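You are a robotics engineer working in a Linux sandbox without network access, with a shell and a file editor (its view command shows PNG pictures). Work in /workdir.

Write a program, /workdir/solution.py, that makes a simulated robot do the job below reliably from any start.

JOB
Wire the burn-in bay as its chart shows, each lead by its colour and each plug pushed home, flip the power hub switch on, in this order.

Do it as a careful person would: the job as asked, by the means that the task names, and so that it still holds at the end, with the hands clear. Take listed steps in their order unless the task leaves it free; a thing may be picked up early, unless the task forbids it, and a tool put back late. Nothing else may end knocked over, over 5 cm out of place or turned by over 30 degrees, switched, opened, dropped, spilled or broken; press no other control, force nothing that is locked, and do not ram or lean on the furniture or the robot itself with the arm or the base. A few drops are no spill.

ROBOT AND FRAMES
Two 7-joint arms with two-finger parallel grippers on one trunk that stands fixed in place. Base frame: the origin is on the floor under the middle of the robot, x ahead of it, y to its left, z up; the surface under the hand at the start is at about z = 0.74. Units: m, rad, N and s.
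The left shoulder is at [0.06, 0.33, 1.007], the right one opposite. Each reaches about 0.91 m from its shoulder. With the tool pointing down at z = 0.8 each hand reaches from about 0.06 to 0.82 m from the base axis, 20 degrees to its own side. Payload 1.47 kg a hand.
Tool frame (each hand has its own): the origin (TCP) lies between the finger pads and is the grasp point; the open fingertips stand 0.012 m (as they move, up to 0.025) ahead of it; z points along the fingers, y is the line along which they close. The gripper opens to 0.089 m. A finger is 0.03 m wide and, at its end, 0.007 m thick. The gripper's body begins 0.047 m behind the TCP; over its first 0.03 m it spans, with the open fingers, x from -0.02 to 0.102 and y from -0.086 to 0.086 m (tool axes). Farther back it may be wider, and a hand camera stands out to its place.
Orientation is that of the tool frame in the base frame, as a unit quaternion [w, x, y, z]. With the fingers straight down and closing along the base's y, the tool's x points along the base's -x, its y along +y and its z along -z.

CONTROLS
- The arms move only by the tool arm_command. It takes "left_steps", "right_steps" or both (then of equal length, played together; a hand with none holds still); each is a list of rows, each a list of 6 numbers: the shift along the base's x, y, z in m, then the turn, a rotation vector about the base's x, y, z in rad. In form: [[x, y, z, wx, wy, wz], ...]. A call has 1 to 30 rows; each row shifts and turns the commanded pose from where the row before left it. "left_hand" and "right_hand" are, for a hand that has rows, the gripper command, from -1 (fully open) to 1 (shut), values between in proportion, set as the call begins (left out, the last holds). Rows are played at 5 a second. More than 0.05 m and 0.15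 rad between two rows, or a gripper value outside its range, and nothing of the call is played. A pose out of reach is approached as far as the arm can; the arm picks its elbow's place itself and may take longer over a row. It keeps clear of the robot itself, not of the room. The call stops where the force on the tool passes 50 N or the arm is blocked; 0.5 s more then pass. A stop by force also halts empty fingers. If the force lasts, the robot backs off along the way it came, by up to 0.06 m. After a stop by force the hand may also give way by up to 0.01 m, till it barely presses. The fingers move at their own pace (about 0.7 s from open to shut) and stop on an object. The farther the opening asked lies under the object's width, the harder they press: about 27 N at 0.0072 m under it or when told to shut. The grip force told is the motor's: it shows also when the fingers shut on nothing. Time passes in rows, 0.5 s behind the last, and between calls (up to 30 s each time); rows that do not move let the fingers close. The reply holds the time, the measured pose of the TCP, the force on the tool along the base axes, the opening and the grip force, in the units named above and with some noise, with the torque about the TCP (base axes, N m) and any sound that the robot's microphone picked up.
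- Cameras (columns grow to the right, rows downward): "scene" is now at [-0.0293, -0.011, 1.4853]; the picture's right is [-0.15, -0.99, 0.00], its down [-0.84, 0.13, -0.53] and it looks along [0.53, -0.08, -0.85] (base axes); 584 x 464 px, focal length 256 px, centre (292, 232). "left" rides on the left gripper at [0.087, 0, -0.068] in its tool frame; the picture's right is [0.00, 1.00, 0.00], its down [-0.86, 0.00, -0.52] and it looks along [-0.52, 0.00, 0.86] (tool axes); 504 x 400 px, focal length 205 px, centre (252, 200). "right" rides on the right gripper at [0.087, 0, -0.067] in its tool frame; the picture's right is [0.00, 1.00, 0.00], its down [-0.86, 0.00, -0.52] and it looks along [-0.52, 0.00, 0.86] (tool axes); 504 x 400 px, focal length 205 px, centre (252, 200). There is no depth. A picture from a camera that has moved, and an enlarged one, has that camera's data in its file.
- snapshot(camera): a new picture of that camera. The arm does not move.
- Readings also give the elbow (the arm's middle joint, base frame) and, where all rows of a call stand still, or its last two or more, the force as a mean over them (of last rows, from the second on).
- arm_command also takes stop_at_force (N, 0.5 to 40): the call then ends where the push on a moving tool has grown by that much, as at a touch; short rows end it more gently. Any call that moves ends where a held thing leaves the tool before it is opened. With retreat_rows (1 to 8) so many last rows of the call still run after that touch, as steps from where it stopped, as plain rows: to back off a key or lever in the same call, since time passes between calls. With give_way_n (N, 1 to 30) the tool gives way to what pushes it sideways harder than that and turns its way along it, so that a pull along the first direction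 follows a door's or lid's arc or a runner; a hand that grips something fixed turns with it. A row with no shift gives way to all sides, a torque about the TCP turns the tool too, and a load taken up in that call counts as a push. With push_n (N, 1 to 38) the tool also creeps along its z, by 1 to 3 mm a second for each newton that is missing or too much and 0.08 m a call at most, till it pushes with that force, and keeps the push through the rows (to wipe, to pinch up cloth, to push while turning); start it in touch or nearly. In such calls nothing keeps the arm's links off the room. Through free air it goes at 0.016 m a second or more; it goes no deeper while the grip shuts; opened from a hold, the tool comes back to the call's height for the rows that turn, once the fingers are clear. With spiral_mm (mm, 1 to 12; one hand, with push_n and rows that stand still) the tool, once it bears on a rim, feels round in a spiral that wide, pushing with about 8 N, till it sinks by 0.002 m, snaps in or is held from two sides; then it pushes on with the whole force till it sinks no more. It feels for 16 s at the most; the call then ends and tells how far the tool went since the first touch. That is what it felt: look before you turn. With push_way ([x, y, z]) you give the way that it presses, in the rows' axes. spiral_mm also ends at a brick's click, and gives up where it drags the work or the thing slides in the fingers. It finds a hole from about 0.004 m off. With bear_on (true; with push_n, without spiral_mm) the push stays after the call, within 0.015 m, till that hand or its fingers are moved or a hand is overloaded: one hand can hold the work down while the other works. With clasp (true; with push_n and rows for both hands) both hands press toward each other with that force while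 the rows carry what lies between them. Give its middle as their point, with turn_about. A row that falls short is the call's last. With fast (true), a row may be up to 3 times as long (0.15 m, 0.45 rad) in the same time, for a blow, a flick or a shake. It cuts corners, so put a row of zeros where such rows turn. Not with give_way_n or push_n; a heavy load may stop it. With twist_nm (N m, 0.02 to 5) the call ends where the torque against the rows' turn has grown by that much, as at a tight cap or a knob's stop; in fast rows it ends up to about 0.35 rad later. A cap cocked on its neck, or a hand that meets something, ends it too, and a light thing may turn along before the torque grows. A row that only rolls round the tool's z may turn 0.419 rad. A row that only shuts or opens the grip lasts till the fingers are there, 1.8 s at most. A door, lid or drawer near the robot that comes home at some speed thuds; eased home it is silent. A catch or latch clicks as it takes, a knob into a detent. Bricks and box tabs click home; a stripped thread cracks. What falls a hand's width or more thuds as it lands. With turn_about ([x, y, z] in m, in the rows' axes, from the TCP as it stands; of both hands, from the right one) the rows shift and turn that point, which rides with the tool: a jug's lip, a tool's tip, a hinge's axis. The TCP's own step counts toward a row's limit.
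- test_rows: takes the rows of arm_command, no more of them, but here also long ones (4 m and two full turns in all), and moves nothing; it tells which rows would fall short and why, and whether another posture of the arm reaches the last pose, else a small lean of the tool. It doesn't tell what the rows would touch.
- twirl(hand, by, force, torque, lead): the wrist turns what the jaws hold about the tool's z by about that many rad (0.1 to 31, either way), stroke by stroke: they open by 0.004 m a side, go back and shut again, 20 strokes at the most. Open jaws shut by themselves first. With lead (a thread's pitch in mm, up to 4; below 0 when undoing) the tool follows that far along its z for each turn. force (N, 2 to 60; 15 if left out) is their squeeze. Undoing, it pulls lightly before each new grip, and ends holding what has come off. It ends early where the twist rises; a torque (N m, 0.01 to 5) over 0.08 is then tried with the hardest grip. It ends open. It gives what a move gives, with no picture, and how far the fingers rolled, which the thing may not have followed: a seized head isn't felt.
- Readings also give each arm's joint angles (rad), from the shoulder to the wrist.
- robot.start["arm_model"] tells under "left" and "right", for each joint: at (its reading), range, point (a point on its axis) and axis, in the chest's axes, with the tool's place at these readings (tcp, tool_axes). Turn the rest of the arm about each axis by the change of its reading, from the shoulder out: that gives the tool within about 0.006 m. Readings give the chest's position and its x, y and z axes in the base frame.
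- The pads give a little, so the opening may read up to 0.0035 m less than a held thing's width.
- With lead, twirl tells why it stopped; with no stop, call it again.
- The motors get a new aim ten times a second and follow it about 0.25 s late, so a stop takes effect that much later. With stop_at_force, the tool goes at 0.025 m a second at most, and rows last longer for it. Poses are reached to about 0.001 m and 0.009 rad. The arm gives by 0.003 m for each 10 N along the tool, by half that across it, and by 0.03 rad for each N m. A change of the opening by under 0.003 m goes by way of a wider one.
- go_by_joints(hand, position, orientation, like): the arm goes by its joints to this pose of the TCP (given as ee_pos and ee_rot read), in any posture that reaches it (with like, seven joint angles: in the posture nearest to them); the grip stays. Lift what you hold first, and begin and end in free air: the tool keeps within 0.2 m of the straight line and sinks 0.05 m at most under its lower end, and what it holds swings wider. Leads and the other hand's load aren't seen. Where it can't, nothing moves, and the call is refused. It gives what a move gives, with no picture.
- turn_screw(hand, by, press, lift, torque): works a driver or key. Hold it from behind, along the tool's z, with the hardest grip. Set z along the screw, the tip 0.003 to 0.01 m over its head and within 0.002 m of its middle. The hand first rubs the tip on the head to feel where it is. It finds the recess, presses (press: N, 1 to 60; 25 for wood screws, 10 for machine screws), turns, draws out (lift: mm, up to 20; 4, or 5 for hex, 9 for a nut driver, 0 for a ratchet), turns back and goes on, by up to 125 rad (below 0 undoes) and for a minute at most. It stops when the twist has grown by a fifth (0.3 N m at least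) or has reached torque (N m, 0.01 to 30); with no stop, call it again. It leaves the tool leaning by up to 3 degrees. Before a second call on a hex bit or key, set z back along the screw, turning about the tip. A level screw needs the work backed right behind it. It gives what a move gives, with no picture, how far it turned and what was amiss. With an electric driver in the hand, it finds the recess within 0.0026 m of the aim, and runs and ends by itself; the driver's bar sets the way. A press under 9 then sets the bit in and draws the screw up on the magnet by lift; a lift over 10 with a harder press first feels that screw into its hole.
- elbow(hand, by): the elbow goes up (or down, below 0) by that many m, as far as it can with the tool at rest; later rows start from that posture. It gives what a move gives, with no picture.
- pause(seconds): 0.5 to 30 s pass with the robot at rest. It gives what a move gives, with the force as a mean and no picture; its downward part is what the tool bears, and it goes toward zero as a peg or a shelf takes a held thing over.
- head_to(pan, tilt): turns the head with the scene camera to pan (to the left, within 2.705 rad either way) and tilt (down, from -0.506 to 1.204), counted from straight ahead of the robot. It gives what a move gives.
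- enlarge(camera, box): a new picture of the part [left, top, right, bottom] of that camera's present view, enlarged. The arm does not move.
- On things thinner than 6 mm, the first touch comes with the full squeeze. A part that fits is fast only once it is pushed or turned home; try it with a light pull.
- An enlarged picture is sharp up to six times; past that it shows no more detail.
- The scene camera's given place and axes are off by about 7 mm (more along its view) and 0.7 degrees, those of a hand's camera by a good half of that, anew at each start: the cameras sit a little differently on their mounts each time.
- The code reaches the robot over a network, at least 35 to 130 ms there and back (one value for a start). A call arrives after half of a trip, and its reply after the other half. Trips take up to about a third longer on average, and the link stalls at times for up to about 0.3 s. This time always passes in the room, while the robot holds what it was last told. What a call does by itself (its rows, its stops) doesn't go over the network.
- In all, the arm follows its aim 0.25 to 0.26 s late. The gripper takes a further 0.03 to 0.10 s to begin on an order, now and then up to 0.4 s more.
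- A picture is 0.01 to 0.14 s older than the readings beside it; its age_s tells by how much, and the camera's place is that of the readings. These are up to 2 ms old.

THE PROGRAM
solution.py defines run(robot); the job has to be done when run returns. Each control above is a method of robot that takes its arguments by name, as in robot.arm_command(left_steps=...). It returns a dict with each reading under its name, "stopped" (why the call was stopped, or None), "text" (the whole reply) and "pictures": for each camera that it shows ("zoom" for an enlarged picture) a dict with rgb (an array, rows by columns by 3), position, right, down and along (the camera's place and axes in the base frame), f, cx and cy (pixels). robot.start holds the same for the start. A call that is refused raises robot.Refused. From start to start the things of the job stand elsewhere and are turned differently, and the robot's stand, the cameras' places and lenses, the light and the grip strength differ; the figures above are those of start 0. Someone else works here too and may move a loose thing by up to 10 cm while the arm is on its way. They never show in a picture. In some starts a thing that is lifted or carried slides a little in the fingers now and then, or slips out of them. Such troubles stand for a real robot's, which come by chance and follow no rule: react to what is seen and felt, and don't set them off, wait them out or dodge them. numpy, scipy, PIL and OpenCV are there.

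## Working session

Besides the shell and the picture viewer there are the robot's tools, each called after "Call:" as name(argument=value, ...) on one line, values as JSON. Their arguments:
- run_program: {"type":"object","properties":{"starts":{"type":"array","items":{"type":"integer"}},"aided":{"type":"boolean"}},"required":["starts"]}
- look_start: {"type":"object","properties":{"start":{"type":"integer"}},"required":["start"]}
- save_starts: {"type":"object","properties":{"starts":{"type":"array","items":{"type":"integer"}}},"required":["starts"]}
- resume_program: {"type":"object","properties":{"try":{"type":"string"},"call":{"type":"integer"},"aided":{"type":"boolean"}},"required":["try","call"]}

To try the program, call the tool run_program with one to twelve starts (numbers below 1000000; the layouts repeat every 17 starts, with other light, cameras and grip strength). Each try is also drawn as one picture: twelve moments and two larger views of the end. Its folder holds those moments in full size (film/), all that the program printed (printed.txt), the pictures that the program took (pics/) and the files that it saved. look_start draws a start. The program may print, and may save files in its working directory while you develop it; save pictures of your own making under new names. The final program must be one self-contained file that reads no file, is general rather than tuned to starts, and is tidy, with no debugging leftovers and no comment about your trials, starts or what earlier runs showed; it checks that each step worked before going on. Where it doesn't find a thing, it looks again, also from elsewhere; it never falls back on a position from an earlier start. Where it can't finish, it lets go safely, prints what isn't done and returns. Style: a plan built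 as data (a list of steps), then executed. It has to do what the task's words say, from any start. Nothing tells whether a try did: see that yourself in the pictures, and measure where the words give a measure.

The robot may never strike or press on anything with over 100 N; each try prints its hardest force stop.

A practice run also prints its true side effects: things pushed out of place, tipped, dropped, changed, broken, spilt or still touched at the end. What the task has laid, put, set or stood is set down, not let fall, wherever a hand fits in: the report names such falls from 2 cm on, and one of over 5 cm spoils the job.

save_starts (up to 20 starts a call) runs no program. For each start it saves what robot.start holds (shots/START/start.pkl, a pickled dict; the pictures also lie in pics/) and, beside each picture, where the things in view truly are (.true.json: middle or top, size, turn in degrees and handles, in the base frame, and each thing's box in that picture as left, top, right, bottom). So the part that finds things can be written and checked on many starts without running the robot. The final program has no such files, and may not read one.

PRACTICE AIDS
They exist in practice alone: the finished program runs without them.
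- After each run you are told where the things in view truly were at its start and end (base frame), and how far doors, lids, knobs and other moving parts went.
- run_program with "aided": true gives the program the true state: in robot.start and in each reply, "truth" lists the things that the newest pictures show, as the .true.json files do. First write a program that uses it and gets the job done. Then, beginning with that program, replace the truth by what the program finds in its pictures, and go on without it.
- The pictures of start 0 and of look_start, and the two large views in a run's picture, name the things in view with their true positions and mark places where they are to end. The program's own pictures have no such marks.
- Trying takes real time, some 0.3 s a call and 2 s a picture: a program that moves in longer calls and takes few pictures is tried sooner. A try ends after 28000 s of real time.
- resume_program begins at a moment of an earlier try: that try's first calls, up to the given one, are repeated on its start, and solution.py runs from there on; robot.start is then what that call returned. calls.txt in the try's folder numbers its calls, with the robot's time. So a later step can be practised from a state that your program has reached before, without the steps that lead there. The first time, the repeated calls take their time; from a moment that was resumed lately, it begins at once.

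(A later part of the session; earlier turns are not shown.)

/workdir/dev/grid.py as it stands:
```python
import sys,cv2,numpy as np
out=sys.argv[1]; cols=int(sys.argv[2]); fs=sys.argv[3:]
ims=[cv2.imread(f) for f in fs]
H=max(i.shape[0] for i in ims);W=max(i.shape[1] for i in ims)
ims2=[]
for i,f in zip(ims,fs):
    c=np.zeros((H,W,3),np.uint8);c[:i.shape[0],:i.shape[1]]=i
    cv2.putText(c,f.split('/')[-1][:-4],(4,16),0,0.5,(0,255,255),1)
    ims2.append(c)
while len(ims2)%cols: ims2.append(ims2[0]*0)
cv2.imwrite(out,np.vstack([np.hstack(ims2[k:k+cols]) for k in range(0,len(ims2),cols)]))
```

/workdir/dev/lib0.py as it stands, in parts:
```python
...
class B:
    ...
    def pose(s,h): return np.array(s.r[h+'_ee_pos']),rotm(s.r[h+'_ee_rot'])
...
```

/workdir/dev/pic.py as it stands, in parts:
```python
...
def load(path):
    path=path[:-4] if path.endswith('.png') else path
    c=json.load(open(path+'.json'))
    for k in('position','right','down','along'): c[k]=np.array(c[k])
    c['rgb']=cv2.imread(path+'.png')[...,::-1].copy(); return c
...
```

```bash
cd /workdir/runs/005_start0; sed -n 3,14p printed.txt | cut -c1-330; grep -E "=====|^touch|^spiral|^shut|short|leant|heard" printed.txt | sed -e 's/ T \[[^]]*\]//' -e 's/; the commanded.*//' -e 's/ el .*j7 [-0-9.]*//' -e 's/stopped in row//' | cut -c1-250 | tail -48; cd pics; ls *_zoom.png | tr '\n' ' '; python3 /workdir/dev/grid.py /workdir/dev/g.png 4 $(ls *_zoom.png | sed -n '2p;9,19p;41p;38,40p')
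```

```text
===== purple 0 [([0.48, -0.102, 0.744], -159.0, 90, [0.74, 0.749]), ([0.517, -0.088, 0.744], -159.0, 90, [0.74, 0.749])]
go 8.7 l [0.4, 0.3596, 1.0499] F [0.3, 0.1, 0.6] T [-0.01, -0.03, -0.03] gap 0.0313 0.1 el 0.3244 j7 -0.077 []
jump e=0.0000 11.5 l [0.516, -0.0834, 0.8577] F [-0.9, -0.4, 0.4] T [0.0, 0.01, 0.01] gap 0.0313 0.0 el 0.1906 j7 -0.456 []
go 12.8 l [0.5124, -0.0826, 0.7924] F [-1.2, 0.0, -2.5] T [0.04, -0.11, 0.03] gap 0.0325 0.1 el 0.1766 j7 -0.447 []
go 14.5 l [0.5154, -0.0846, 0.7835] F [-17.0, 11.0, 26.4] T [-0.03, -0.89, 0.27] gap 0.0304 0.1 el 0.1799 j7 -0.429 []
shut 15.6 l [0.5206, -0.0813, 0.7735] F [-0.9, -0.7, 1.6] T [-0.03, 0.04, 0.0] gap 0.0001 19.7 el 0.1794 j7 -0.442 ['stopped in row 1 (left hand): the force on the tool passed its limit at 50 N (the readings are from after the stop); the commanded pose is now the measured one']
go 16.5 l [0.5137, -0.085, 0.8152] F [-0.8, -0.9, -0.5] T [0.02, -0.02, -0.02] gap 0.0001 19.5 el 0.1859 j7 -0.429 []
go 19.2 l [0.4901, 0.2111, 0.8292] F [0.8, 0.9, 0.4] T [-0.04, 0.0, -0.01] gap 0.0001 19.8 el 0.2955 j7 0.227 []
go 21.3 l [0.4895, 0.2089, 0.8049] F [-0.5, -0.1, 0.1] T [-0.02, -0.03, 0.01] gap 0.0001 19.9 el 0.2841 j7 0.213 []
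home [0.5255 0.211  0.806 ]
go 22.4 l [0.5094, 0.2093, 0.8045] F [0.0, -0.4, 0.4] T [0.01, 0.02, 0.01] gap 0.0001 20.0 el 0.2828 j7 0.187 []
touch 24.7 l [0.5279, 0.2099, 0.8045] F [0.1, -0.1, 0.0] T [0.04, -0.06, 0.03] gap 0.0001 19.8 el 0.2772 j7 0.168 []
===== green 12 [([0.434, -0.241, 0.746], 10.0, 90, [0.74, 0.752]), ([0.473, -0.234, 0.746], 10.0, 90, [0.74, 0.752])]
shut 90.8 r [0.4743, -0.2398, 0.7664] F [-0.1, -1.1, -0.7] gap 0.0153 26.9 []
touch 99.5 r [0.5157, -0.3147, 0.7985] F [0.0, 0.3, -0.1] gap 0.0153 27.2 [" 5 (right hand): the force on the tool changed by as much as was asked
short by 0.00979999999999992
spiral 103.5 r [0.5272, -0.3142, 0.7994] F [0.1, 1.1, -0.6] gap 0.015 27.1 ['the right tool went since the first touch: [0.0069, 0.0004, 0.0009]', 'heard: snap', ' 6 (right hand): it sank and bears again, or is held from two sides
short by -0.0017000000000000348
===== green 6 [([0.434, -0.241, 0.746], 10.0, 90, [0.74, 0.752]), ([0.532, -0.314, 0.779], -90.0, 88, [0.772, 0.785])]
shut 116.2 r [0.4356, -0.246, 0.7655] F [0.6, 0.1, -0.1] gap 0.0152 27.4 []
touch 125.0 r [0.5176, -0.0501, 0.7969] F [0.8, 0.7, 1.7] gap 0.015 26.6 [" 6 (right hand): the force on the tool changed by as much as was asked
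short by 0.007900000000000018
spiral 128.8 r [0.529, -0.0499, 0.7984] F [-0.2, -0.6, 0.1] gap 0.0147 27.0 ['the right tool went since the first touch: [0.0072, 0.0001, 0.0013]', 'heard: snap', ' 6 (right hand): it sank and bears again, or is held from two sides
short by -0.0035000000000000586
===== yellow 2 [([0.327, 0.085, 0.746], 142.0, 90, [0.74, 0.752]), ([0.359, 0.061, 0.746], 142.0, 90, [0.74, 0.752])]
shut 142.3 l [0.3627, 0.0653, 0.7679] F [-0.2, -0.1, -0.8] gap 0.0154 26.9 []
touch 151.6 l [0.5154, 0.1138, 0.7998] F [0.2, -0.2, 0.6] gap 0.0154 27.2 [" 5 (left hand): the force on the tool changed by as much as was asked
short by 0.010099999999999998
spiral 155.3 l [0.5274, 0.1135, 0.8012] F [-1.7, 0.1, -0.4] gap 0.0146 27.0 ['the left tool went since the first touch: [0.0072, -0.0003, 0.0012]', 'heard: snap', ' 6 (left hand): it sank and bears again, or is held from two sides
short by -0.0019000000000000128
===== yellow 4 [([0.327, 0.086, 0.746], 167.0, 90, [0.74, 0.752]), ([0.532, 0.114, 0.779], -90.0, 88, [0.772, 0.786])]
shut 168.0 l [0.3288, 0.0919, 0.7669] F [-0.1, -0.3, -0.6] gap 0.015 26.8 []
touch 176.6 l [0.5158, 0.0217, 0.7987] F [-0.1, -0.7, -1.0] gap 0.0151 27.2 [" 6 (left hand): the force on the tool changed by as much as was asked
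short by 0.009699999999999931
spiral 179.8 l [0.5274, 0.0213, 0.7998] F [-1.4, -0.1, 0.4] gap 0.0148 26.7 ['the left tool went since the first touch: [0.0088, -0.0002, 0.0012]', 'heard: snap', ' 6 (left hand): it sank and bears again, or is held from two sides
short by -0.0019000000000000128
===== orange 13 [([0.269, -0.12, 0.746], 3.0, 90, [0.74, 0.752]), ([0.309, -0.117, 0.746], 3.0, 90, [0.74, 0.752])]
shut 193.1 r [0.3089, -0.1222, 0.7666] F [-1.0, -1.0, -1.0] gap 0.012 26.5 []
touch 201.6 r [0.5173, -0.3528, 0.7974] F [-1.2, 0.9, 1.4] gap 0.012 26.7 [" 6 (right hand): the force on the tool changed by as much as was asked
short by 0.008199999999999985
spiral 205.2 r [0.5275, -0.3513, 0.7986] F [-0.2, -0.1, -0.5] gap 0.012 27.1 ['the right tool went since the first touch: [0.0097, 0.0017, 0.0014]', 'heard: snap', ' 6 (right hand): it sank and bears again, or is held from two sides
short by -0.0020000000000000018
===== orange 10 [([0.276, -0.138, 0.746], 22.0, 90, [0.739, 0.753]), ([0.531, -0.351, 0.778], -90.0, 90, [0.772, 0.785])]
shut 218.1 r [0.2777, -0.1425, 0.7678] F [-0.6, -0.3, -0.3] gap 0.0119 26.5 []
touch 227.0 r [0.5168, -0.2178, 0.7989] F [-0.8, -0.9, 0.3] gap 0.0116 26.3 [" 5 (right hand): the force on the tool changed by as much as was asked
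short by 0.00869999999999993
spiral 230.2 r [0.5275, -0.218, 0.7999] F [-0.9, 0.4, -0.3] gap 0.0119 26.8 ['the right tool went since the first touch: [0.0078, 0.0, 0.0009]', 'heard: snap', ' 6 (right hand): it sank and bears again, or is held from two sides
short by -0.0020000000000000018
===== red 3 [([0.243, -0.036, 0.746], -165.0, 90, [0.74, 0.752]), ([0.282, -0.025, 0.746], -165.0, 90, [0.74, 0.752])]
shut 246.5 l [0.2808, -0.0211, 0.7673] F [0.2, 0.8, 0.0] gap 0.0122 27.0 []
touch 253.9 l [0.5175, 0.0768, 0.7987] F [0.7, 0.1, 0.5] gap 0.0122 26.7 [" 4 (left hand): the force on the tool changed by as much as was asked
short by 0.008000000000000007
spiral 257.5 l [0.5277, 0.0765, 0.7997] F [-0.9, -0.3, 0.8] gap 0.0122 26.6 ['the left tool went since the first touch: [0.0075, -0.0004, 0.0009]', 'heard: snap', ' 6 (left hand): it sank and bears again, or is held from two sides
short by -0.0021999999999999797
===== red 8 [([0.243, -0.041, 0.746], 171.0, 90, [0.74, 0.752]), ([0.531, 0.077, 0.778], -90.0, 89, [0.772, 0.785])]
shut 272.1 r [0.2439, -0.0359, 0.7663] F [0.3, -0.9, -0.4] gap 0.0121 26.6 []
touch 280.7 r [0.5188, -0.1421, 0.7979] F [0.6, 2.6, -1.3] gap 0.0115 26.9 [" 6 (right hand): the force on the tool changed by as much as was asked
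short by 0.006699999999999928
spiral 284.1 r [0.5263, -0.1413, 0.7988] F [-1.2, 0.8, -1.4] gap 0.0115 27.4 ['the right tool went since the first touch: [0.0064, 0.0008, 0.0008]', 'heard: snap', ' 6 (right hand): it sank and bears again, or is held from two sides
short by -0.0008000000000000229
004_zoom.png 009_zoom.png 016_zoom.png 024_zoom.png 028_zoom.png 032_zoom.png 040_zoom.png 047_zoom.png 051_zoom.png 056_zoom.png 063_zoom.png 070_zoom.png 073_zoom.png 078_zoom.png 085_zoom.png 093_zoom.png 096_zoom.png 101_zoom.png 108_zoom.png 115_zoom.png 118_zoom.png 123_zoom.png 129_zoom.png 136_zoom.png 140_zoom.png 144_zoom.png 151_zoom.png 158_zoom.png 161_zoom.png 165_zoom.png 172_zoom.png 179_zoom.png 182_zoom.png 187_zoom.png 193_zoom.png 200_zoom.png 203_zoom.png 207_zoom.png 214_zoom.png 221_zoom.png 224_zoom.png 
```

View /workdir/dev/g.png

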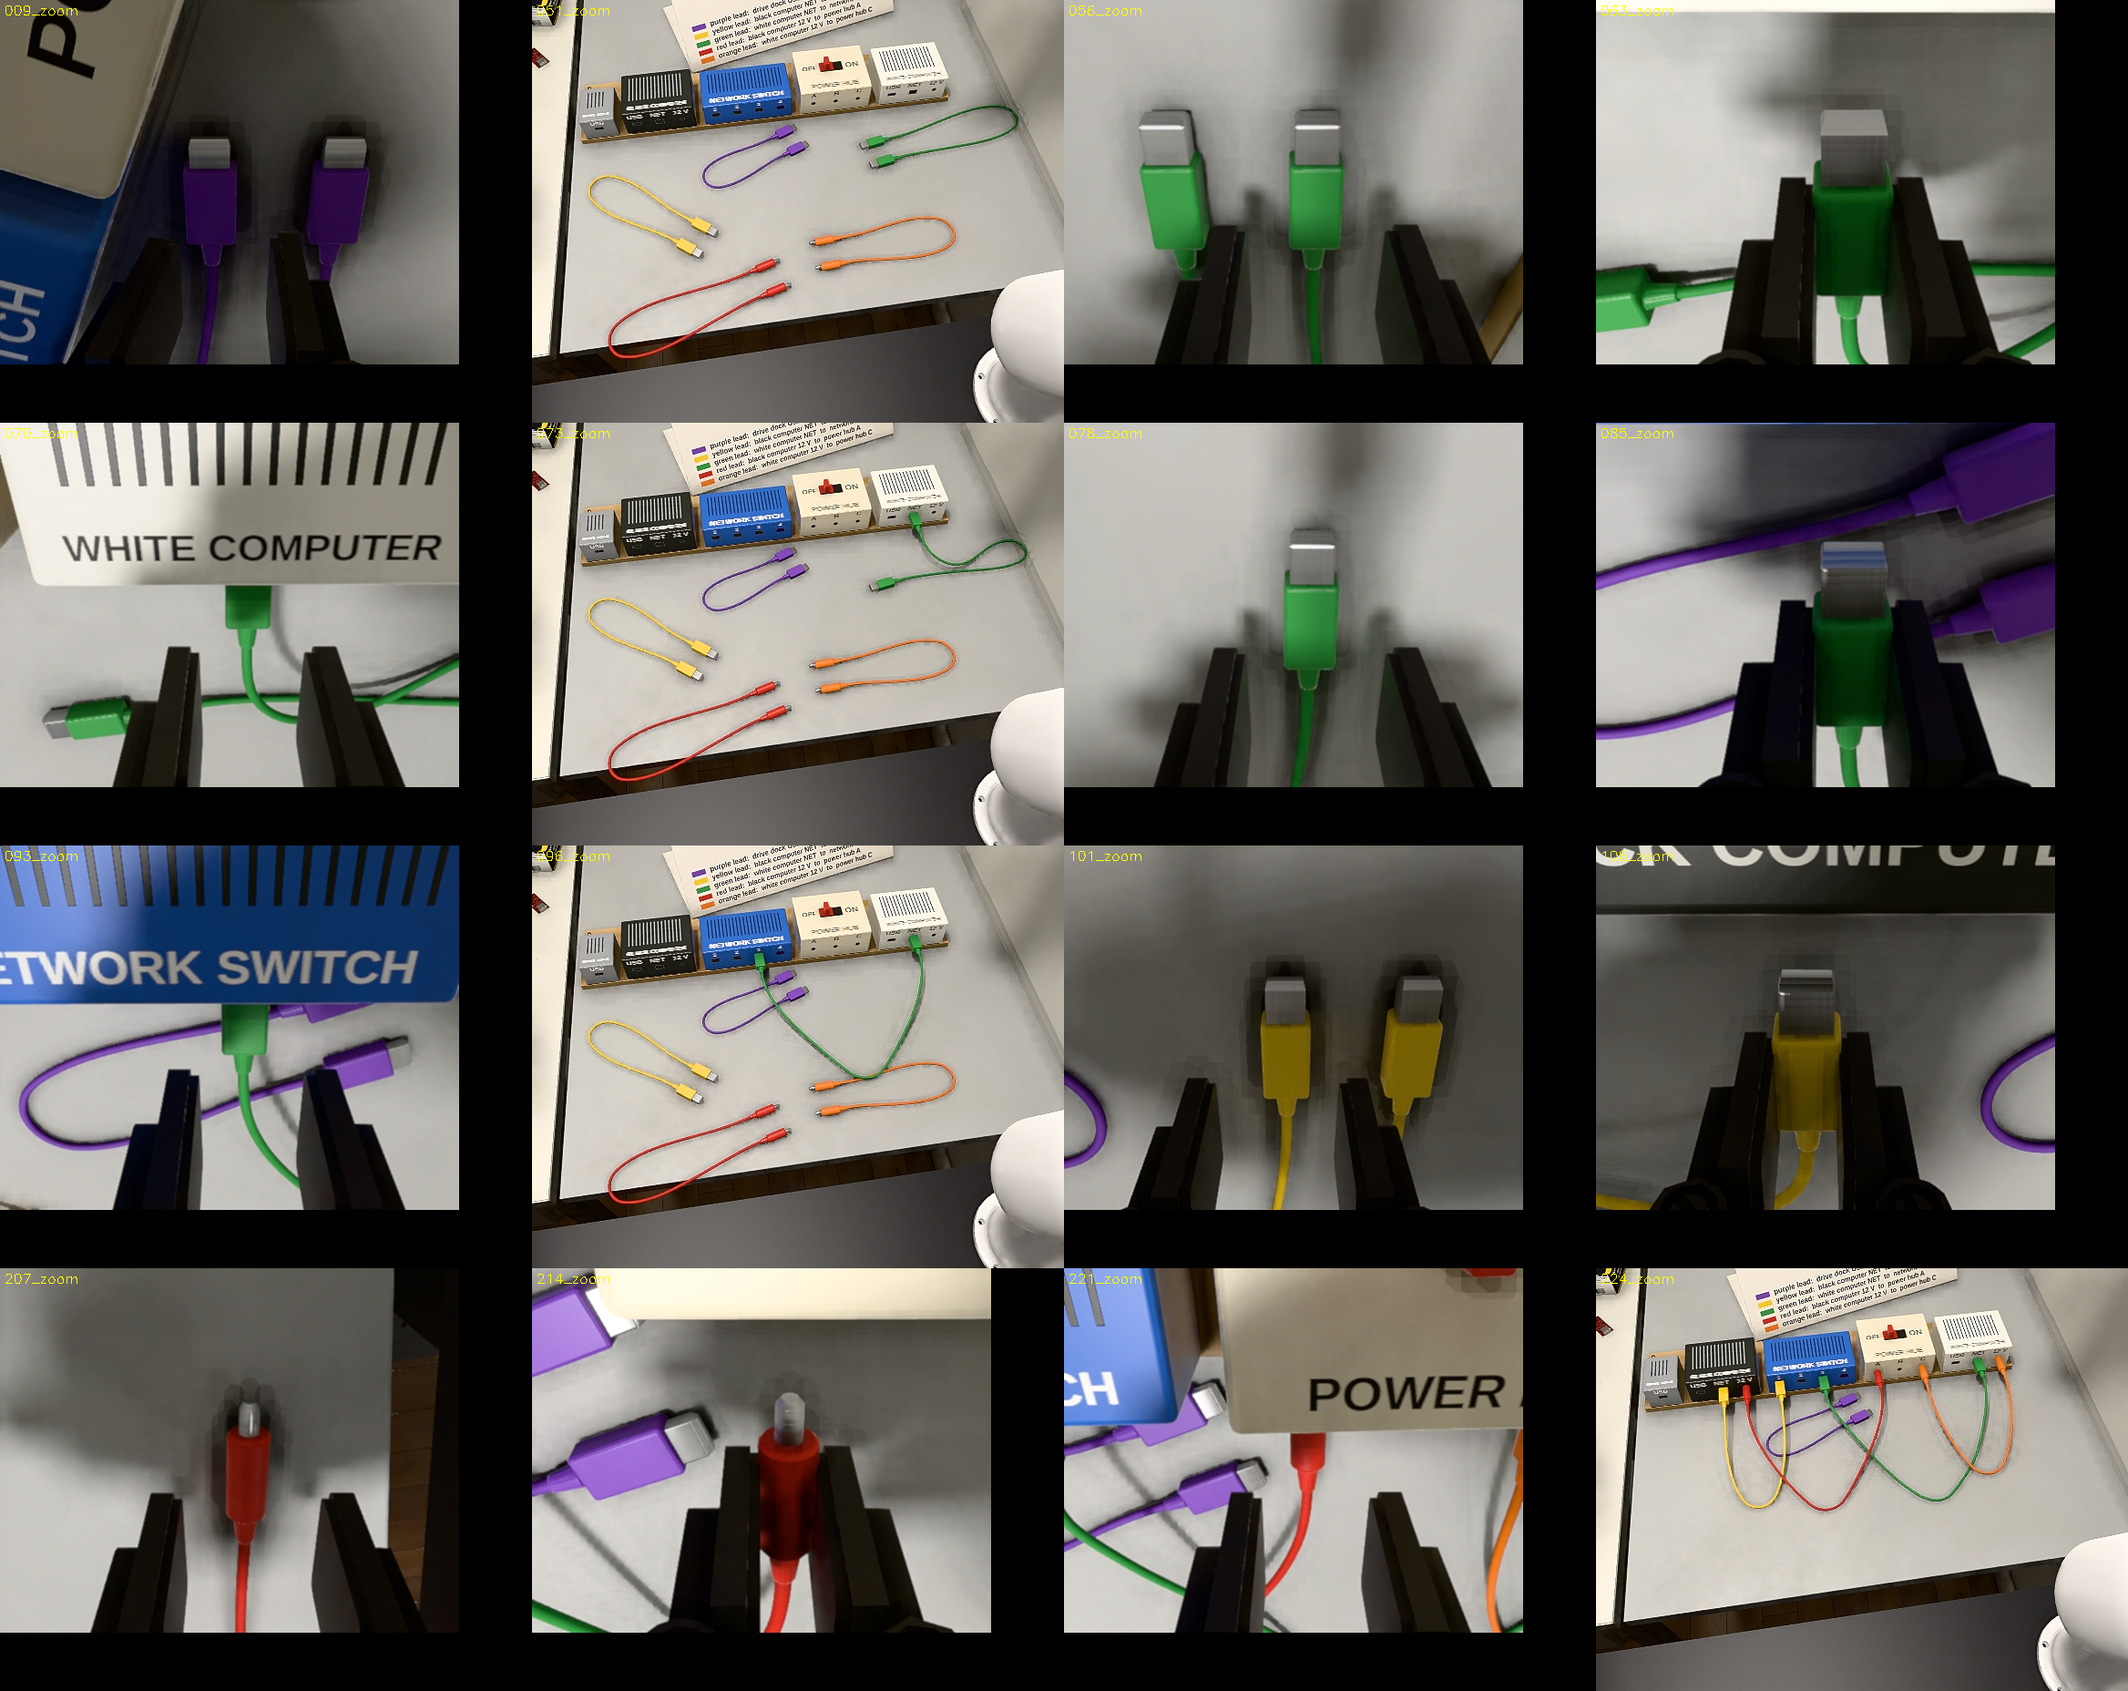

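```bash
cd /workdir
mkdir -p dev/src; cat > dev/src/a_base.py <<'E'
"""Wires the burn-in bay as its chart shows and then switches the power hub on.

The head camera finds the bay, reads the chart and surveys the leads. The hand cameras are
calibrated on the bay's own row of sockets; they measure each plug on the bench, in the
fingers and in its socket. A plug is held from above, with the hand camera over its tip.
"""
from collections import namedtuple
from itertools import combinations

import cv2
import numpy as np
from scipy import ndimage
from scipy.optimize import least_squares
from scipy.spatial.transform import Rotation

# --------------------------------------------------------------------------- the equipment

# The bay's frame starts at the hub's middle socket: x into the devices, y to the left, z up.
Socket = namedtuple("Socket", "name kind along")
SOCKETS = [
    Socket("drive dock USB", "usb", 0.392),
    Socket("black computer USB", "usb", 0.331),
    Socket("black computer NET", "net", 0.294),
    Socket("black computer 12 V", "power", 0.257),
    Socket("network switch 1", "net", 0.202),
    Socket("network switch 2", "net", 0.166),
    Socket("network switch 3", "net", 0.130),
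    Socket("network switch 4", "net", 0.094),
    Socket("power hub A", "power", 0.038),
    Socket("power hub B", "power", 0.0),
    Socket("power hub C", "power", -0.038),
    Socket("white computer USB", "usb", -0.097),
    Socket("white computer NET", "net", -0.134),
    Socket("white computer 12 V", "power", -0.171),
]
SOCKET_HALF_SIZE = {"usb": (0.0072, 0.0035), "net": (0.0072, 0.0053), "power": (0.0038, 0.0038)}
SOCKET_HEIGHT = 0.038
BENCH_GUESS = 0.74
BLUE_BOX = {"along": 0.148, "width": 0.146, "top": 0.018}

# A plug's frame starts at its shoulder, where the tip leaves the body: x along the tip, z up.
Shape = namedtuple("Shape", "width height tip tip_width tip_height round")
SHAPES = {
    "usb": Shape(0.016, 0.009, 0.009, 0.012, 0.0045, False),
    "net": Shape(0.015, 0.012, 0.013, 0.0117, 0.008, False),
    "power": Shape(0.012, 0.012, 0.010, 0.0055, 0.0055, True),
}
BODY, BOOT, CABLE = 0.028, 0.010, 0.004

# Hues of the leads in degrees, in the order of the chart's list.
HUES = {"purple": 272, "yellow": 47, "green": 132, "red": 2, "orange": 25}
BLUE_HUE = 216

MAX_GAP = 0.089
PARK = {"left": (0.40, 0.36, 1.05), "right": (0.45, -0.33, 1.10)}
ELBOW_LIMIT = -0.31  # the right elbow stays inboard of its shoulder, clear of the side wall
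FLIP = np.diag([1.0, -1.0, -1.0])


class Trouble(Exception):
    """A step could not be done."""


# -------------------------------------------------------------------------------- geometry

def turn(yaw=0.0, pitch=0.0, roll=0.0):
    return Rotation.from_euler("ZYX", [yaw, pitch, roll]).as_matrix()


def angles_of(matrix):
    return Rotation.from_matrix(matrix).as_euler("ZYX")


def spin(vector):
    return cv2.Rodrigues(np.asarray(vector, float))[0]


def wrap(angle):
    return (angle + np.pi) % (2 * np.pi) - np.pi


def heading(yaw):
    return np.array([np.cos(yaw), np.sin(yaw), 0.0])


def ramp(values, low, high):
    return np.clip((values - low) / (high - low), 0.0, 1.0)


def floats(values):
    return [float(v) for v in values]


class Frame:
    """A place and a set of axes."""

    def __init__(self, origin, axes):
        self.origin, self.axes = np.array(origin, float), np.array(axes, float)

    def out(self, points):
        return np.asarray(points, float) @ self.axes.T + self.origin

    def into(self, points):
        return (np.asarray(points, float) - self.origin) @ self.axes

    def __matmul__(self, other):
        return Frame(self.out(other.origin), self.axes @ other.axes)

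    def inverse(self):
        return Frame(-self.origin @ self.axes, self.axes.T)

    @property
    def yaw(self):
        return np.arctan2(self.axes[1, 0], self.axes[0, 0])


class Picture:
    """A picture with its camera's pose; the mount error (shift, turn) corrects that pose."""

    def __init__(self, data, camera, error=np.zeros(6)):
        self.data, self.camera, self.rgb = data, camera, np.asarray(data["rgb"])
        self.f, self.centre = data["f"], np.array([data["cx"], data["cy"]]) - 0.5
        given = Frame(data["position"], np.array([data["right"], data["down"], data["along"]]).T)
        self.frame = given @ Frame(error[:3], spin(error[3:]))
        self.size = np.array(self.rgb.shape[1::-1])

    def corrected(self, error):
        return Picture(self.data, self.camera, error)

    def project(self, points):
        local = self.frame.into(points)
        return local[..., :2] / np.maximum(local[..., 2:], 1e-3) * self.f + self.centre

    def on_level(self, pixels, height):
        """Where the rays through these pixels meet a level plane."""
        flat = (np.asarray(pixels, float) - self.centre) / self.f
        rays = np.concatenate([flat, np.ones_like(flat[..., :1])], -1) @ self.frame.axes.T
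        return self.frame.origin + rays * (height - self.frame.origin[2]) / rays[..., 2:]

    def shows(self, points, margin=2):
        pixels = self.project(points)
        return np.all((pixels > margin) & (pixels < self.size - margin), -1)

    def sample(self, points, image=None):
        """The image's values at a grid of points in space."""
        pixels = np.clip(self.project(points), -1e4, 1e4).astype(np.float32)
        image = self.rgb if image is None else image
        return cv2.remap(image, pixels[..., 0], pixels[..., 1], cv2.INTER_LINEAR)


# ---------------------------------------------------------------------------------- motion

class Arm:
    """One arm. Its aim is a place and (yaw, pitch, roll); all zero is down, camera ahead."""

    def __init__(self, rig, side):
        self.rig, self.side = rig, side
        self.sign = 1 if side == "right" else -1
        self.model = rig.robot.start["arm_model"][side]
        self.chest = np.array(rig.reply["chest position"])
        self.shoulder = self.chest + self.model["point"][0]
        self.limits = np.array(self.model["range"]).T
        self.parked = False
        self.angles = np.zeros(3)
        self.take_measured_aim()

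    def read(self, name):
        return self.rig.reply[f"{self.side}_{name}"]

    @property
    def gap(self):
        return self.read("finger_gap")

    @property
    def hand(self):
        """The measured TCP, with axes turned so that z points up the fingers."""
        axes = Rotation.from_quat(np.roll(self.read("ee_rot"), -1)).as_matrix() @ FLIP
        return Frame(self.read("ee_pos"), axes)

    def take_measured_aim(self):
        angles = angles_of(self.hand.axes)
        angles[0] = self.angles[0] + wrap(angles[0] - self.angles[0])
        self.place, self.angles = self.hand.origin, angles

    def bearing(self, place):
        return np.arctan2(place[1] - self.shoulder[1], place[0] - self.shoulder[0])

    def forward(self, joints):
        """The TCP's frame and the elbow's place at these joint angles."""
        link, points = Frame(self.chest, np.eye(3)), []
        for point, axis, rest, joint in zip(self.model["point"], self.model["axis"],
                                            self.model["at"], joints):
            points.append(link.out(point))
            axes = spin(np.array(axis) * (joint - rest))
            link = link @ Frame(point - axes @ point, axes)
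        return link @ Frame(self.model["tcp"], np.array(self.model["tool_axes"]).T), points[3]

    def posture(self, place, angles):
        """Joint angles for a pose, with the elbow up and inboard; None if out of reach."""
        axes, bearing = turn(*angles) @ FLIP, self.bearing(place)

        def misfit(joints):
            tool, elbow = self.forward(joints)
            return np.r_[tool.origin - place, 0.3 * cv2.Rodrigues(tool.axes @ axes.T)[0].ravel(),
                         0.002 * joints[2], 0.1 * max(0.0, ELBOW_LIMIT - elbow[1])]

        low, high = self.limits[0] + 0.04, self.limits[1] - 0.04
        seed = [self.sign * bearing, 0.2, 0, 2.0, 0, 0.8, self.sign * wrap(bearing - angles[0])]
        fit = least_squares(misfit, np.clip(seed, low + 0.01, high - 0.01), bounds=(low, high),
                            max_nfev=40)
        return fit.x if np.linalg.norm(fit.fun[:6]) < 0.001 else None

    def reaches(self, place, yaw):
        """Whether the upright hand can work at this place, with room to spare in the wrist."""
        distance = np.linalg.norm((place - self.shoulder)[:2])
        return 0.22 < distance < 0.705 and abs(wrap(yaw - self.bearing(place))) < 2.85

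    def travel(self, place, angles):
        """Goes through free air, by the joints, into a known posture. False if it cannot."""
        place = np.array(place, float)
        joints = self.posture(place, angles)
        if joints is None:
            return False
        quaternion = np.roll(Rotation.from_matrix(turn(*angles) @ FLIP).as_quat(), 1)
        try:
            reply = self.rig.call("go_by_joints", hand=self.side, position=floats(place),
                                  orientation=floats(quaternion), like=floats(joints))
        except self.rig.robot.Refused:
            return False
        bearing = self.bearing(place)
        self.place, self.parked = place, False
        self.angles = np.array([bearing + wrap(angles[0] - bearing), angles[1], angles[2]])
        if reply["stopped"]:
            self.take_measured_aim()
        return not reply["stopped"]

    def move(self, place=None, angles=None, gap=None, step=0.03, rest=0, **options):
        """Moves in a straight line, then rests for some rows. False if the move was stopped."""
        place = self.place if place is None else np.array(place, float)
        angles = self.angles if angles is None else np.array(angles, float)
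        count = 1 + int(max(np.linalg.norm(place - self.place) / step,
                            np.linalg.norm(angles - self.angles) / 0.12))
        axes = [turn(*a) for a in np.linspace(self.angles, angles, count + 1)]
        rows = [floats(np.r_[(place - self.place) / count, cv2.Rodrigues(b @ a.T)[0].ravel()])
                for a, b in zip(axes, axes[1:])] + [[0.0] * 6] * rest
        if gap is not None:
            options[f"{self.side}_hand"] = float(1 - 2 * gap / MAX_GAP)
        start, self.parked = self.angles, False
        for first in range(0, len(rows), 30):
            options[f"{self.side}_steps"] = rows[first:first + 30]
            reply = self.rig.call("arm_command", **options)
            if reply["stopped"] or "push_n" in options:
                self.angles = (start + angles) / 2
                self.take_measured_aim()
                return not reply["stopped"]
        self.place, self.angles = place, angles
        return True

    def shift(self, by, **options):
        return self.move(self.place + by, **options)

    def rise(self, height):
        if self.place[2] < height:
            self.move([self.place[0], self.place[1], height])

    def park(self):
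        if not self.parked:
            self.parked = self.travel(PARK[self.side], np.zeros(3))


class Rig:
    """The robot's arms and cameras, with its latest reply."""

    def __init__(self, robot):
        self.robot, self.reply = robot, robot.start
        self.arms = {side: Arm(self, side) for side in ("left", "right")}
        self.views = {name: Picture(data, name) for name, data in robot.start["pictures"].items()}
        self.errors = {name: np.zeros(6) for name in self.views}
        self.mounts = {side: arm.hand.inverse() @ self.views[side].frame
                       for side, arm in self.arms.items()}

    def call(self, control, **arguments):
        self.reply = getattr(self.robot, control)(**arguments)
        return self.reply

    def snapshot(self, camera):
        self.views[camera] = Picture(self.call("snapshot", camera=camera)["pictures"][camera], camera)
        return self.views[camera].corrected(self.errors[camera])

    def close_up(self, camera, points):
        """An enlarged picture of the part of the view that holds these points."""
        view = self.views[camera].corrected(self.errors[camera])
        if camera in self.arms:
            view.frame = self.lens(camera, self.arms[camera].hand)
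        pixels = view.project(points).reshape(-1, 2)
        low, high = np.clip([pixels.min(0), pixels.max(0)], 0, view.size)
        half = view.size / 2 * np.clip(max((high - low) / view.size), 1 / 6, 1)
        if half[0] > 0.45 * view.size[0]:
            return self.snapshot(camera)
        middle = np.clip((low + high) / 2, half, view.size - half)
        box = [int(round(v)) for v in np.r_[middle - half, middle + half]]
        data = self.call("enlarge", camera=camera, box=box)["pictures"]["zoom"]
        return Picture(data, camera, self.errors[camera])

    def lens(self, side, hand):
        """The frame of a hand's camera when the hand is at this frame."""
        error = self.errors[side]
        return hand @ self.mounts[side] @ Frame(error[:3], spin(error[3:]))


E
cat > dev/src/b_bay.py <<'E'
# ---------------------------------------------------------------------------------- colour

class Colours:
    """Hue, chroma and saturation of a picture, balanced on its greys."""

    def __init__(self, rgb):
        image = cv2.GaussianBlur(rgb.astype(np.float32), (0, 0), 0.7)
        pixels = image[::4, ::4].reshape(-1, 3)
        top = pixels.max(1)
        greys = pixels[(top - pixels.min(1) < 0.3 * top) & (top > 50) & (top < 250)]
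        if len(greys) > 200:
            image = image / np.median(greys / greys.mean(1, keepdims=True), 0)
        self.hue, self.saturation, self.value = cv2.split(cv2.cvtColor(image, cv2.COLOR_RGB2HSV))
        self.chroma = self.saturation * self.value

    def hue_distance(self, hue):
        return np.abs((self.hue - hue + 180) % 360 - 180)

    def vivid(self):
        return ramp(self.saturation, 0.2, 0.36) * ramp(self.chroma, 10, 24)

    def blue(self):
        return (self.hue_distance(BLUE_HUE) < 18) & (self.saturation > 0.5) & (self.chroma > 25)

    def belongs(self, colour):
        """How surely each pixel's hue is that of this lead rather than of anything else."""
        others = [hue for name, hue in HUES.items() if name != colour] + [BLUE_HUE]
        own = self.hue_distance(HUES[colour])
        rival = np.min([self.hue_distance(hue) for hue in others], 0)
        return ramp(rival - own, -3, 3) * ramp(own, 32, 22)

    def lead(self, colour):
        return self.vivid() * self.belongs(colour)


def blobs(mask, least):
    """The pixel coordinates of each connected part of a mask, the largest first."""
    count, labels, stats, _ = cv2.connectedComponentsWithStats(mask.astype(np.uint8))
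    order = sorted(range(1, count), key=lambda i: -stats[i, cv2.CC_STAT_AREA])
    return [np.argwhere(labels == i)[:, ::-1] for i in order if stats[i, cv2.CC_STAT_AREA] >= least]


# --------------------------------------------------------------------------------- the bay

def plane_grid(frame, along_u, along_v, columns, rows):
    """A grid of points around a frame's origin, for looking at a plane square on."""
    u, v = np.meshgrid(columns, rows)
    return frame.out(u[..., None] * np.array(along_u) + v[..., None] * np.array(along_v))


def socket_place(socket):
    return np.array([0.0, socket.along, 0.0])


def socket_outline(kind, scale):
    """Each pixel's distance from a socket's outline, and its offsets from the middle."""
    u, v = np.meshgrid(*[np.arange(-int(r / scale), int(r / scale) + 1) for r in (0.0105, 0.008)])
    a, b = SOCKET_HALF_SIZE[kind]
    if kind == "power":
        return np.hypot(u, v) * scale - a, u, v
    return np.maximum(np.abs(u) * scale - a, np.abs(v) * scale - b), u, v


def socket_scores(face, kind, scale):
    """The share of each patch's contrast that a socket's mouth and rim explain."""
    distance = socket_outline(kind, scale)[0]
    basis = np.stack([np.ones(distance.size), np.tanh(distance / 0.0007).ravel(),
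                      np.exp(-(distance / 0.0008) ** 2).ravel()], 1)
    patterns = np.linalg.qr(basis)[0].T.reshape(3, *distance.shape).astype(np.float32)
    mean = cv2.blur(face, distance.shape[::-1])
    variance = np.maximum(cv2.blur(face * face, distance.shape[::-1]) - mean * mean, 0)
    explained = sum(cv2.filter2D(face, -1, pattern) ** 2 for pattern in patterns[1:])
    return explained / distance.size / (variance + 4.0)


def front_view(picture, bay, middle, half_width, half_height, scale):
    """A grey picture of the devices' front plane and the points in space that it shows."""
    steps = [np.arange(-int(h / scale), int(h / scale) + 1) * scale for h in (half_width, half_height)]
    points = plane_grid(Frame(bay.out(middle), bay.axes), [0, -1, 0], [0, 0, -1], *steps)
    return picture.sample(points).astype(np.float32).mean(2), points


def match_socket_row(picture, bay, depths, sideways, upward):
    """Searches for the whole row of sockets; returns the bay as this picture shows it."""
    scale, middle, best = 0.0006, 0.11, (0.0, bay)
    reach = int(sideways / scale)
    for depth in depths:
        face, points = front_view(picture, bay, [depth, middle, 0], 0.3 + sideways, upward, scale)
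        scores = {kind: ndimage.maximum_filter(socket_scores(face, kind, scale), 3) ** 2
                  for kind in SOCKET_HALF_SIZE}
        for slope in (-0.024, -0.012, 0.0, 0.012, 0.024):
            total = 0.0
            for socket in SOCKETS:
                column = face.shape[1] // 2 + int(round((middle - socket.along) / scale))
                window = scores[socket.kind][:, column - reach:column + reach + 1]
                total = total + np.roll(window, int(round(slope * (socket.along - middle) / scale)), 0)
            row, column = np.unravel_index(np.argmax(total), total.shape)
            if total[row, column] > best[0]:
                origin = points[row, face.shape[1] // 2 - reach + column] - middle * bay.axes[:, 1]
                axes = bay.axes @ turn(roll=slope)
                origin = origin + middle * (bay.axes[:, 1] - axes[:, 1])
                best = (total[row, column], Frame(origin, axes))
    return best


def find_sockets(picture, bay, slack):
    """The pixel of each socket that is plainly seen near its expected place."""
    scale, found = 0.00025, []
    for socket in SOCKETS:
        face, points = front_view(picture, bay, socket_place(socket), 0.012 + slack, 0.01 + slack, scale)
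        if not picture.shows(points[::len(points) - 1, ::points.shape[1] - 1], -6).all():
            continue
        scores = socket_scores(face, socket.kind, scale)[40:-40, 48:-48]
        row, column = np.unravel_index(np.argmax(scores), scores.shape)
        if scores[row, column] < 0.6:
            continue
        distance, u, v = socket_outline(socket.kind, scale)
        u, v, face = u[distance < 0.0018], v[distance < 0.0018], cv2.GaussianBlur(face, (0, 0), 1.0)

        def lopsidedness(x):
            return (ndimage.map_coordinates(face, [x[1] + v, x[0] + u], order=1)
                    - ndimage.map_coordinates(face, [x[1] - v, x[0] - u], order=1) - x[2] * u - x[3] * v)

        x = least_squares(lopsidedness, [column + 48.0, row + 40.0, 0, 0], diff_step=1e-3).x
        place = points[0, 0] + x[0] * (points[0, 1] - points[0, 0]) + x[1] * (points[1, 0] - points[0, 0])
        found.append((socket_place(socket), picture.project(place)))
    return found


def bay_guesses(picture):
    """Rough frames of the bay, from every blue thing of the network switch's size."""
    level = BENCH_GUESS + SOCKET_HEIGHT
    for pixels in blobs(cv2.morphologyEx(picture_blue(picture), cv2.MORPH_CLOSE, np.ones((3, 3))), 150):
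        points = picture.on_level(pixels, level)[:, :2]
        corners = cv2.boxPoints(cv2.minAreaRect(points.astype(np.float32)))
        sides = [corners[1] - corners[0], corners[2] - corners[1]]
        side = max(sides, key=lambda s: abs(s[1]))
        if 0.8 < np.linalg.norm(side) / BLUE_BOX["width"] < 1.3:
            axes = turn(np.arctan(-side[0] / side[1]))
            local = points @ axes[:2, :2]
            front = np.percentile(local[:, 0], 1) + 0.016
            yield Frame(axes @ [front, np.median(local[:, 1]) - BLUE_BOX["along"], level], axes)


def picture_blue(picture):
    return Colours(picture.rgb).blue().astype(np.uint8)


def adjust(sightings, bay, errors):
    """Fits the bay's place and the cameras' mount errors to the sighted sockets."""
    cameras = sorted(errors)
    spread = np.array([0.006] * 3 + [0.012] * 3)

    def unpack(x):
        return Frame(x[:3], turn(x[3])), dict(zip(cameras, x[4:].reshape(-1, 6)))

    def misses(x):
        frame, fitted = unpack(x)
        for picture, found in sightings:
            places, pixels = map(np.array, zip(*found))
            view = picture.corrected(fitted[picture.camera])
            distance = np.linalg.norm(frame.out(places) - view.frame.origin, axis=1, keepdims=True)
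            yield (view.project(frame.out(places)) - pixels) * distance / view.f

    def misfit(x):
        weights = [1e3 if picture.camera == "scene" else 5e3 for picture, _ in sightings]
        return np.concatenate([m.ravel() * w for m, w in zip(misses(x), weights)]
                              + [(x[4:].reshape(-1, 6) / spread).ravel() * 0.5,
                                 [(x[2] - BENCH_GUESS - SOCKET_HEIGHT) / 0.01]])

    start = np.r_[bay.origin, bay.yaw, np.concatenate([errors[name] for name in cameras])]
    rough = least_squares(misfit, start, x_scale=0.01).x
    x = least_squares(misfit, rough, x_scale=0.01, loss="soft_l1").x
    return (*unpack(x), [np.median(np.linalg.norm(m, axis=1)) for m in misses(x)])


E
cat > dev/exp2.py <<'E'
def run(robot):
    rig=Rig(robot)
    for a in rig.arms.values(): a.park()
    rig.call('head_to',pan=-0.15,tilt=0.95)
    pic=rig.snapshot('scene')
    gs=list(bay_guesses(pic))
    for g in gs: print('guess',g.origin,g.yaw)
    bay=gs[0]
    row=rig.close_up('scene',bay.out([[0,.44,0],[0,-.22,0]]))
    sc,b2=match_socket_row(row,bay,[0],0.03,0.04);print(sc,b2.origin)
    rig.close_up('scene',bay.out([[.15,.3,0.05],[.15,-.2,0.05],[.3,.3,.3],[.3,-.2,.3]]))
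    rig.close_up('scene',bay.out([[0,.45,-.038],[0,-.3,-.038],[-.36,.45,-.038],[-.36,-.3,-.038]]))
    for side,al in (('right',0.0),('left',0.27)):
        arm=rig.arms[side];T=bay.out([0,al,0]);arm.move(gap=0)
        br=arm.bearing(T)
        for yaw,pitch,look,elev,dist in ((br*.5+np.pi+0.65,0.25,br*.5+0.45,0.8,0.23),(br*.5,-0.75,br*.5,0.85,0.21),(br*.5+np.pi-0.65,0.25,br*.5-0.45,0.8,0.23)):
            a=[yaw,pitch,0];ray=turn(look,elev)[:,0]
            p=T-ray*dist-turn(*a)@rig.mounts[side].origin
            ok=arm.travel(p,a);arm.move(rest=3)
            print(side,ok,p.round(3),arm.read('joint angles'),arm.read('elbow'),rig.reply['stopped'])
            rig.close_up(side,T+np.array([[0,.13,0],[0,-.13,0]]))
        arm.park()
    if abs(robot.start['left_ee_pos'][0]-0.3864)<1e-3:
        L,R=rig.arms['left'],rig.arms['right']
        R.move(gap=0.026)
        R.travel([0.45,-0.1,0.95],[np.pi/2,0,0])
        print(L.travel([0.40,0.15,0.9],[-np.pi/2,-1.0,0]));L.move(rest=3,gap=0.089)
        rig.snapshot('left');print(rig.reply['right_ee_pos'],rig.reply['right_ee_rot'],R.gap)
        R.travel([0.45,-0.1,0.95],[0,0,0]);R.move(rest=2)
        rig.snapshot('left');print(rig.reply['right_ee_pos'],rig.reply['right_ee_rot'],R.gap)
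E
cat dev/src/a_base.py dev/src/b_bay.py dev/exp2.py > solution.py
cat > dev/t_guess.py <<'E'
import sys,pickle,json;sys.path.insert(0,'/workdir')
from solution import *
for s in range(17):
    d=pickle.load(open(f'/workdir/shots/{s}/start.pkl','rb'))
    t=[x for x in json.load(open(f'/workdir/shots/{s}/pics/000_scene.true.json'))['things'] if 'switch' in x['name']][0]
    print(s,t['axis'],[((g.origin-t['centre']+[.052,.008,0])[:2].round(3),round(g.yaw,3)) for g in bay_guesses(Picture(d['pictures']['scene'],'scene'))])
E
python3 dev/t_guess.py
```

```text
0 [0.0, -1.0, 0.0] [(array([-0.004, -0.009]), np.float64(-0.008))]
1 [0.0, -1.0, 0.0] [(array([-0.025,  0.009]), np.float64(0.002))]
2 [0.0, -1.0, 0.0] [(array([ 0.005, -0.01 ]), np.float64(-0.02))]
3 [0.0, -1.0, 0.0] [(array([-0.011, -0.007]), np.float64(-0.006))]
4 [0.0, -1.0, 0.0] [(array([-0.02 , -0.001]), np.float64(-0.008))]
5 [0.0, -1.0, 0.0] [(array([-0.007, -0.006]), np.float64(0.0))]
6 [0.0, -1.0, 0.0] [(array([ 0.001, -0.007]), np.float64(0.0))]
7 [0.0, -1.0, 0.0] [(array([0.01 , 0.006]), np.float64(0.003))]
8 [0.0, -1.0, 0.0] [(array([0.007, 0.016]), np.float64(0.005))]
9 [0.0, -1.0, 0.0] [(array([-0.018, -0.011]), np.float64(0.012))]
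10 [0.0, -1.0, 0.0] [(array([-0.004,  0.   ]), np.float64(0.011))]
11 [0.0, -1.0, 0.0] [(array([ 0.008, -0.01 ]), np.float64(-0.001))]
12 [0.0, -1.0, 0.0] [(array([ 0.004, -0.008]), np.float64(-0.016))]
13 [0.0, -1.0, 0.0] [(array([ 0.018, -0.014]), np.float64(0.008))]
14 [0.0, -1.0, 0.0] [(array([ 0.004, -0.001]), np.float64(0.004))]
15 [0.0, -1.0, 0.0] [(array([-0.002,  0.006]), np.float64(-0.023))]
16 [0.0, -1.0, 0.0] [(array([0.006, 0.009]), np.float64(-0.002))]
```

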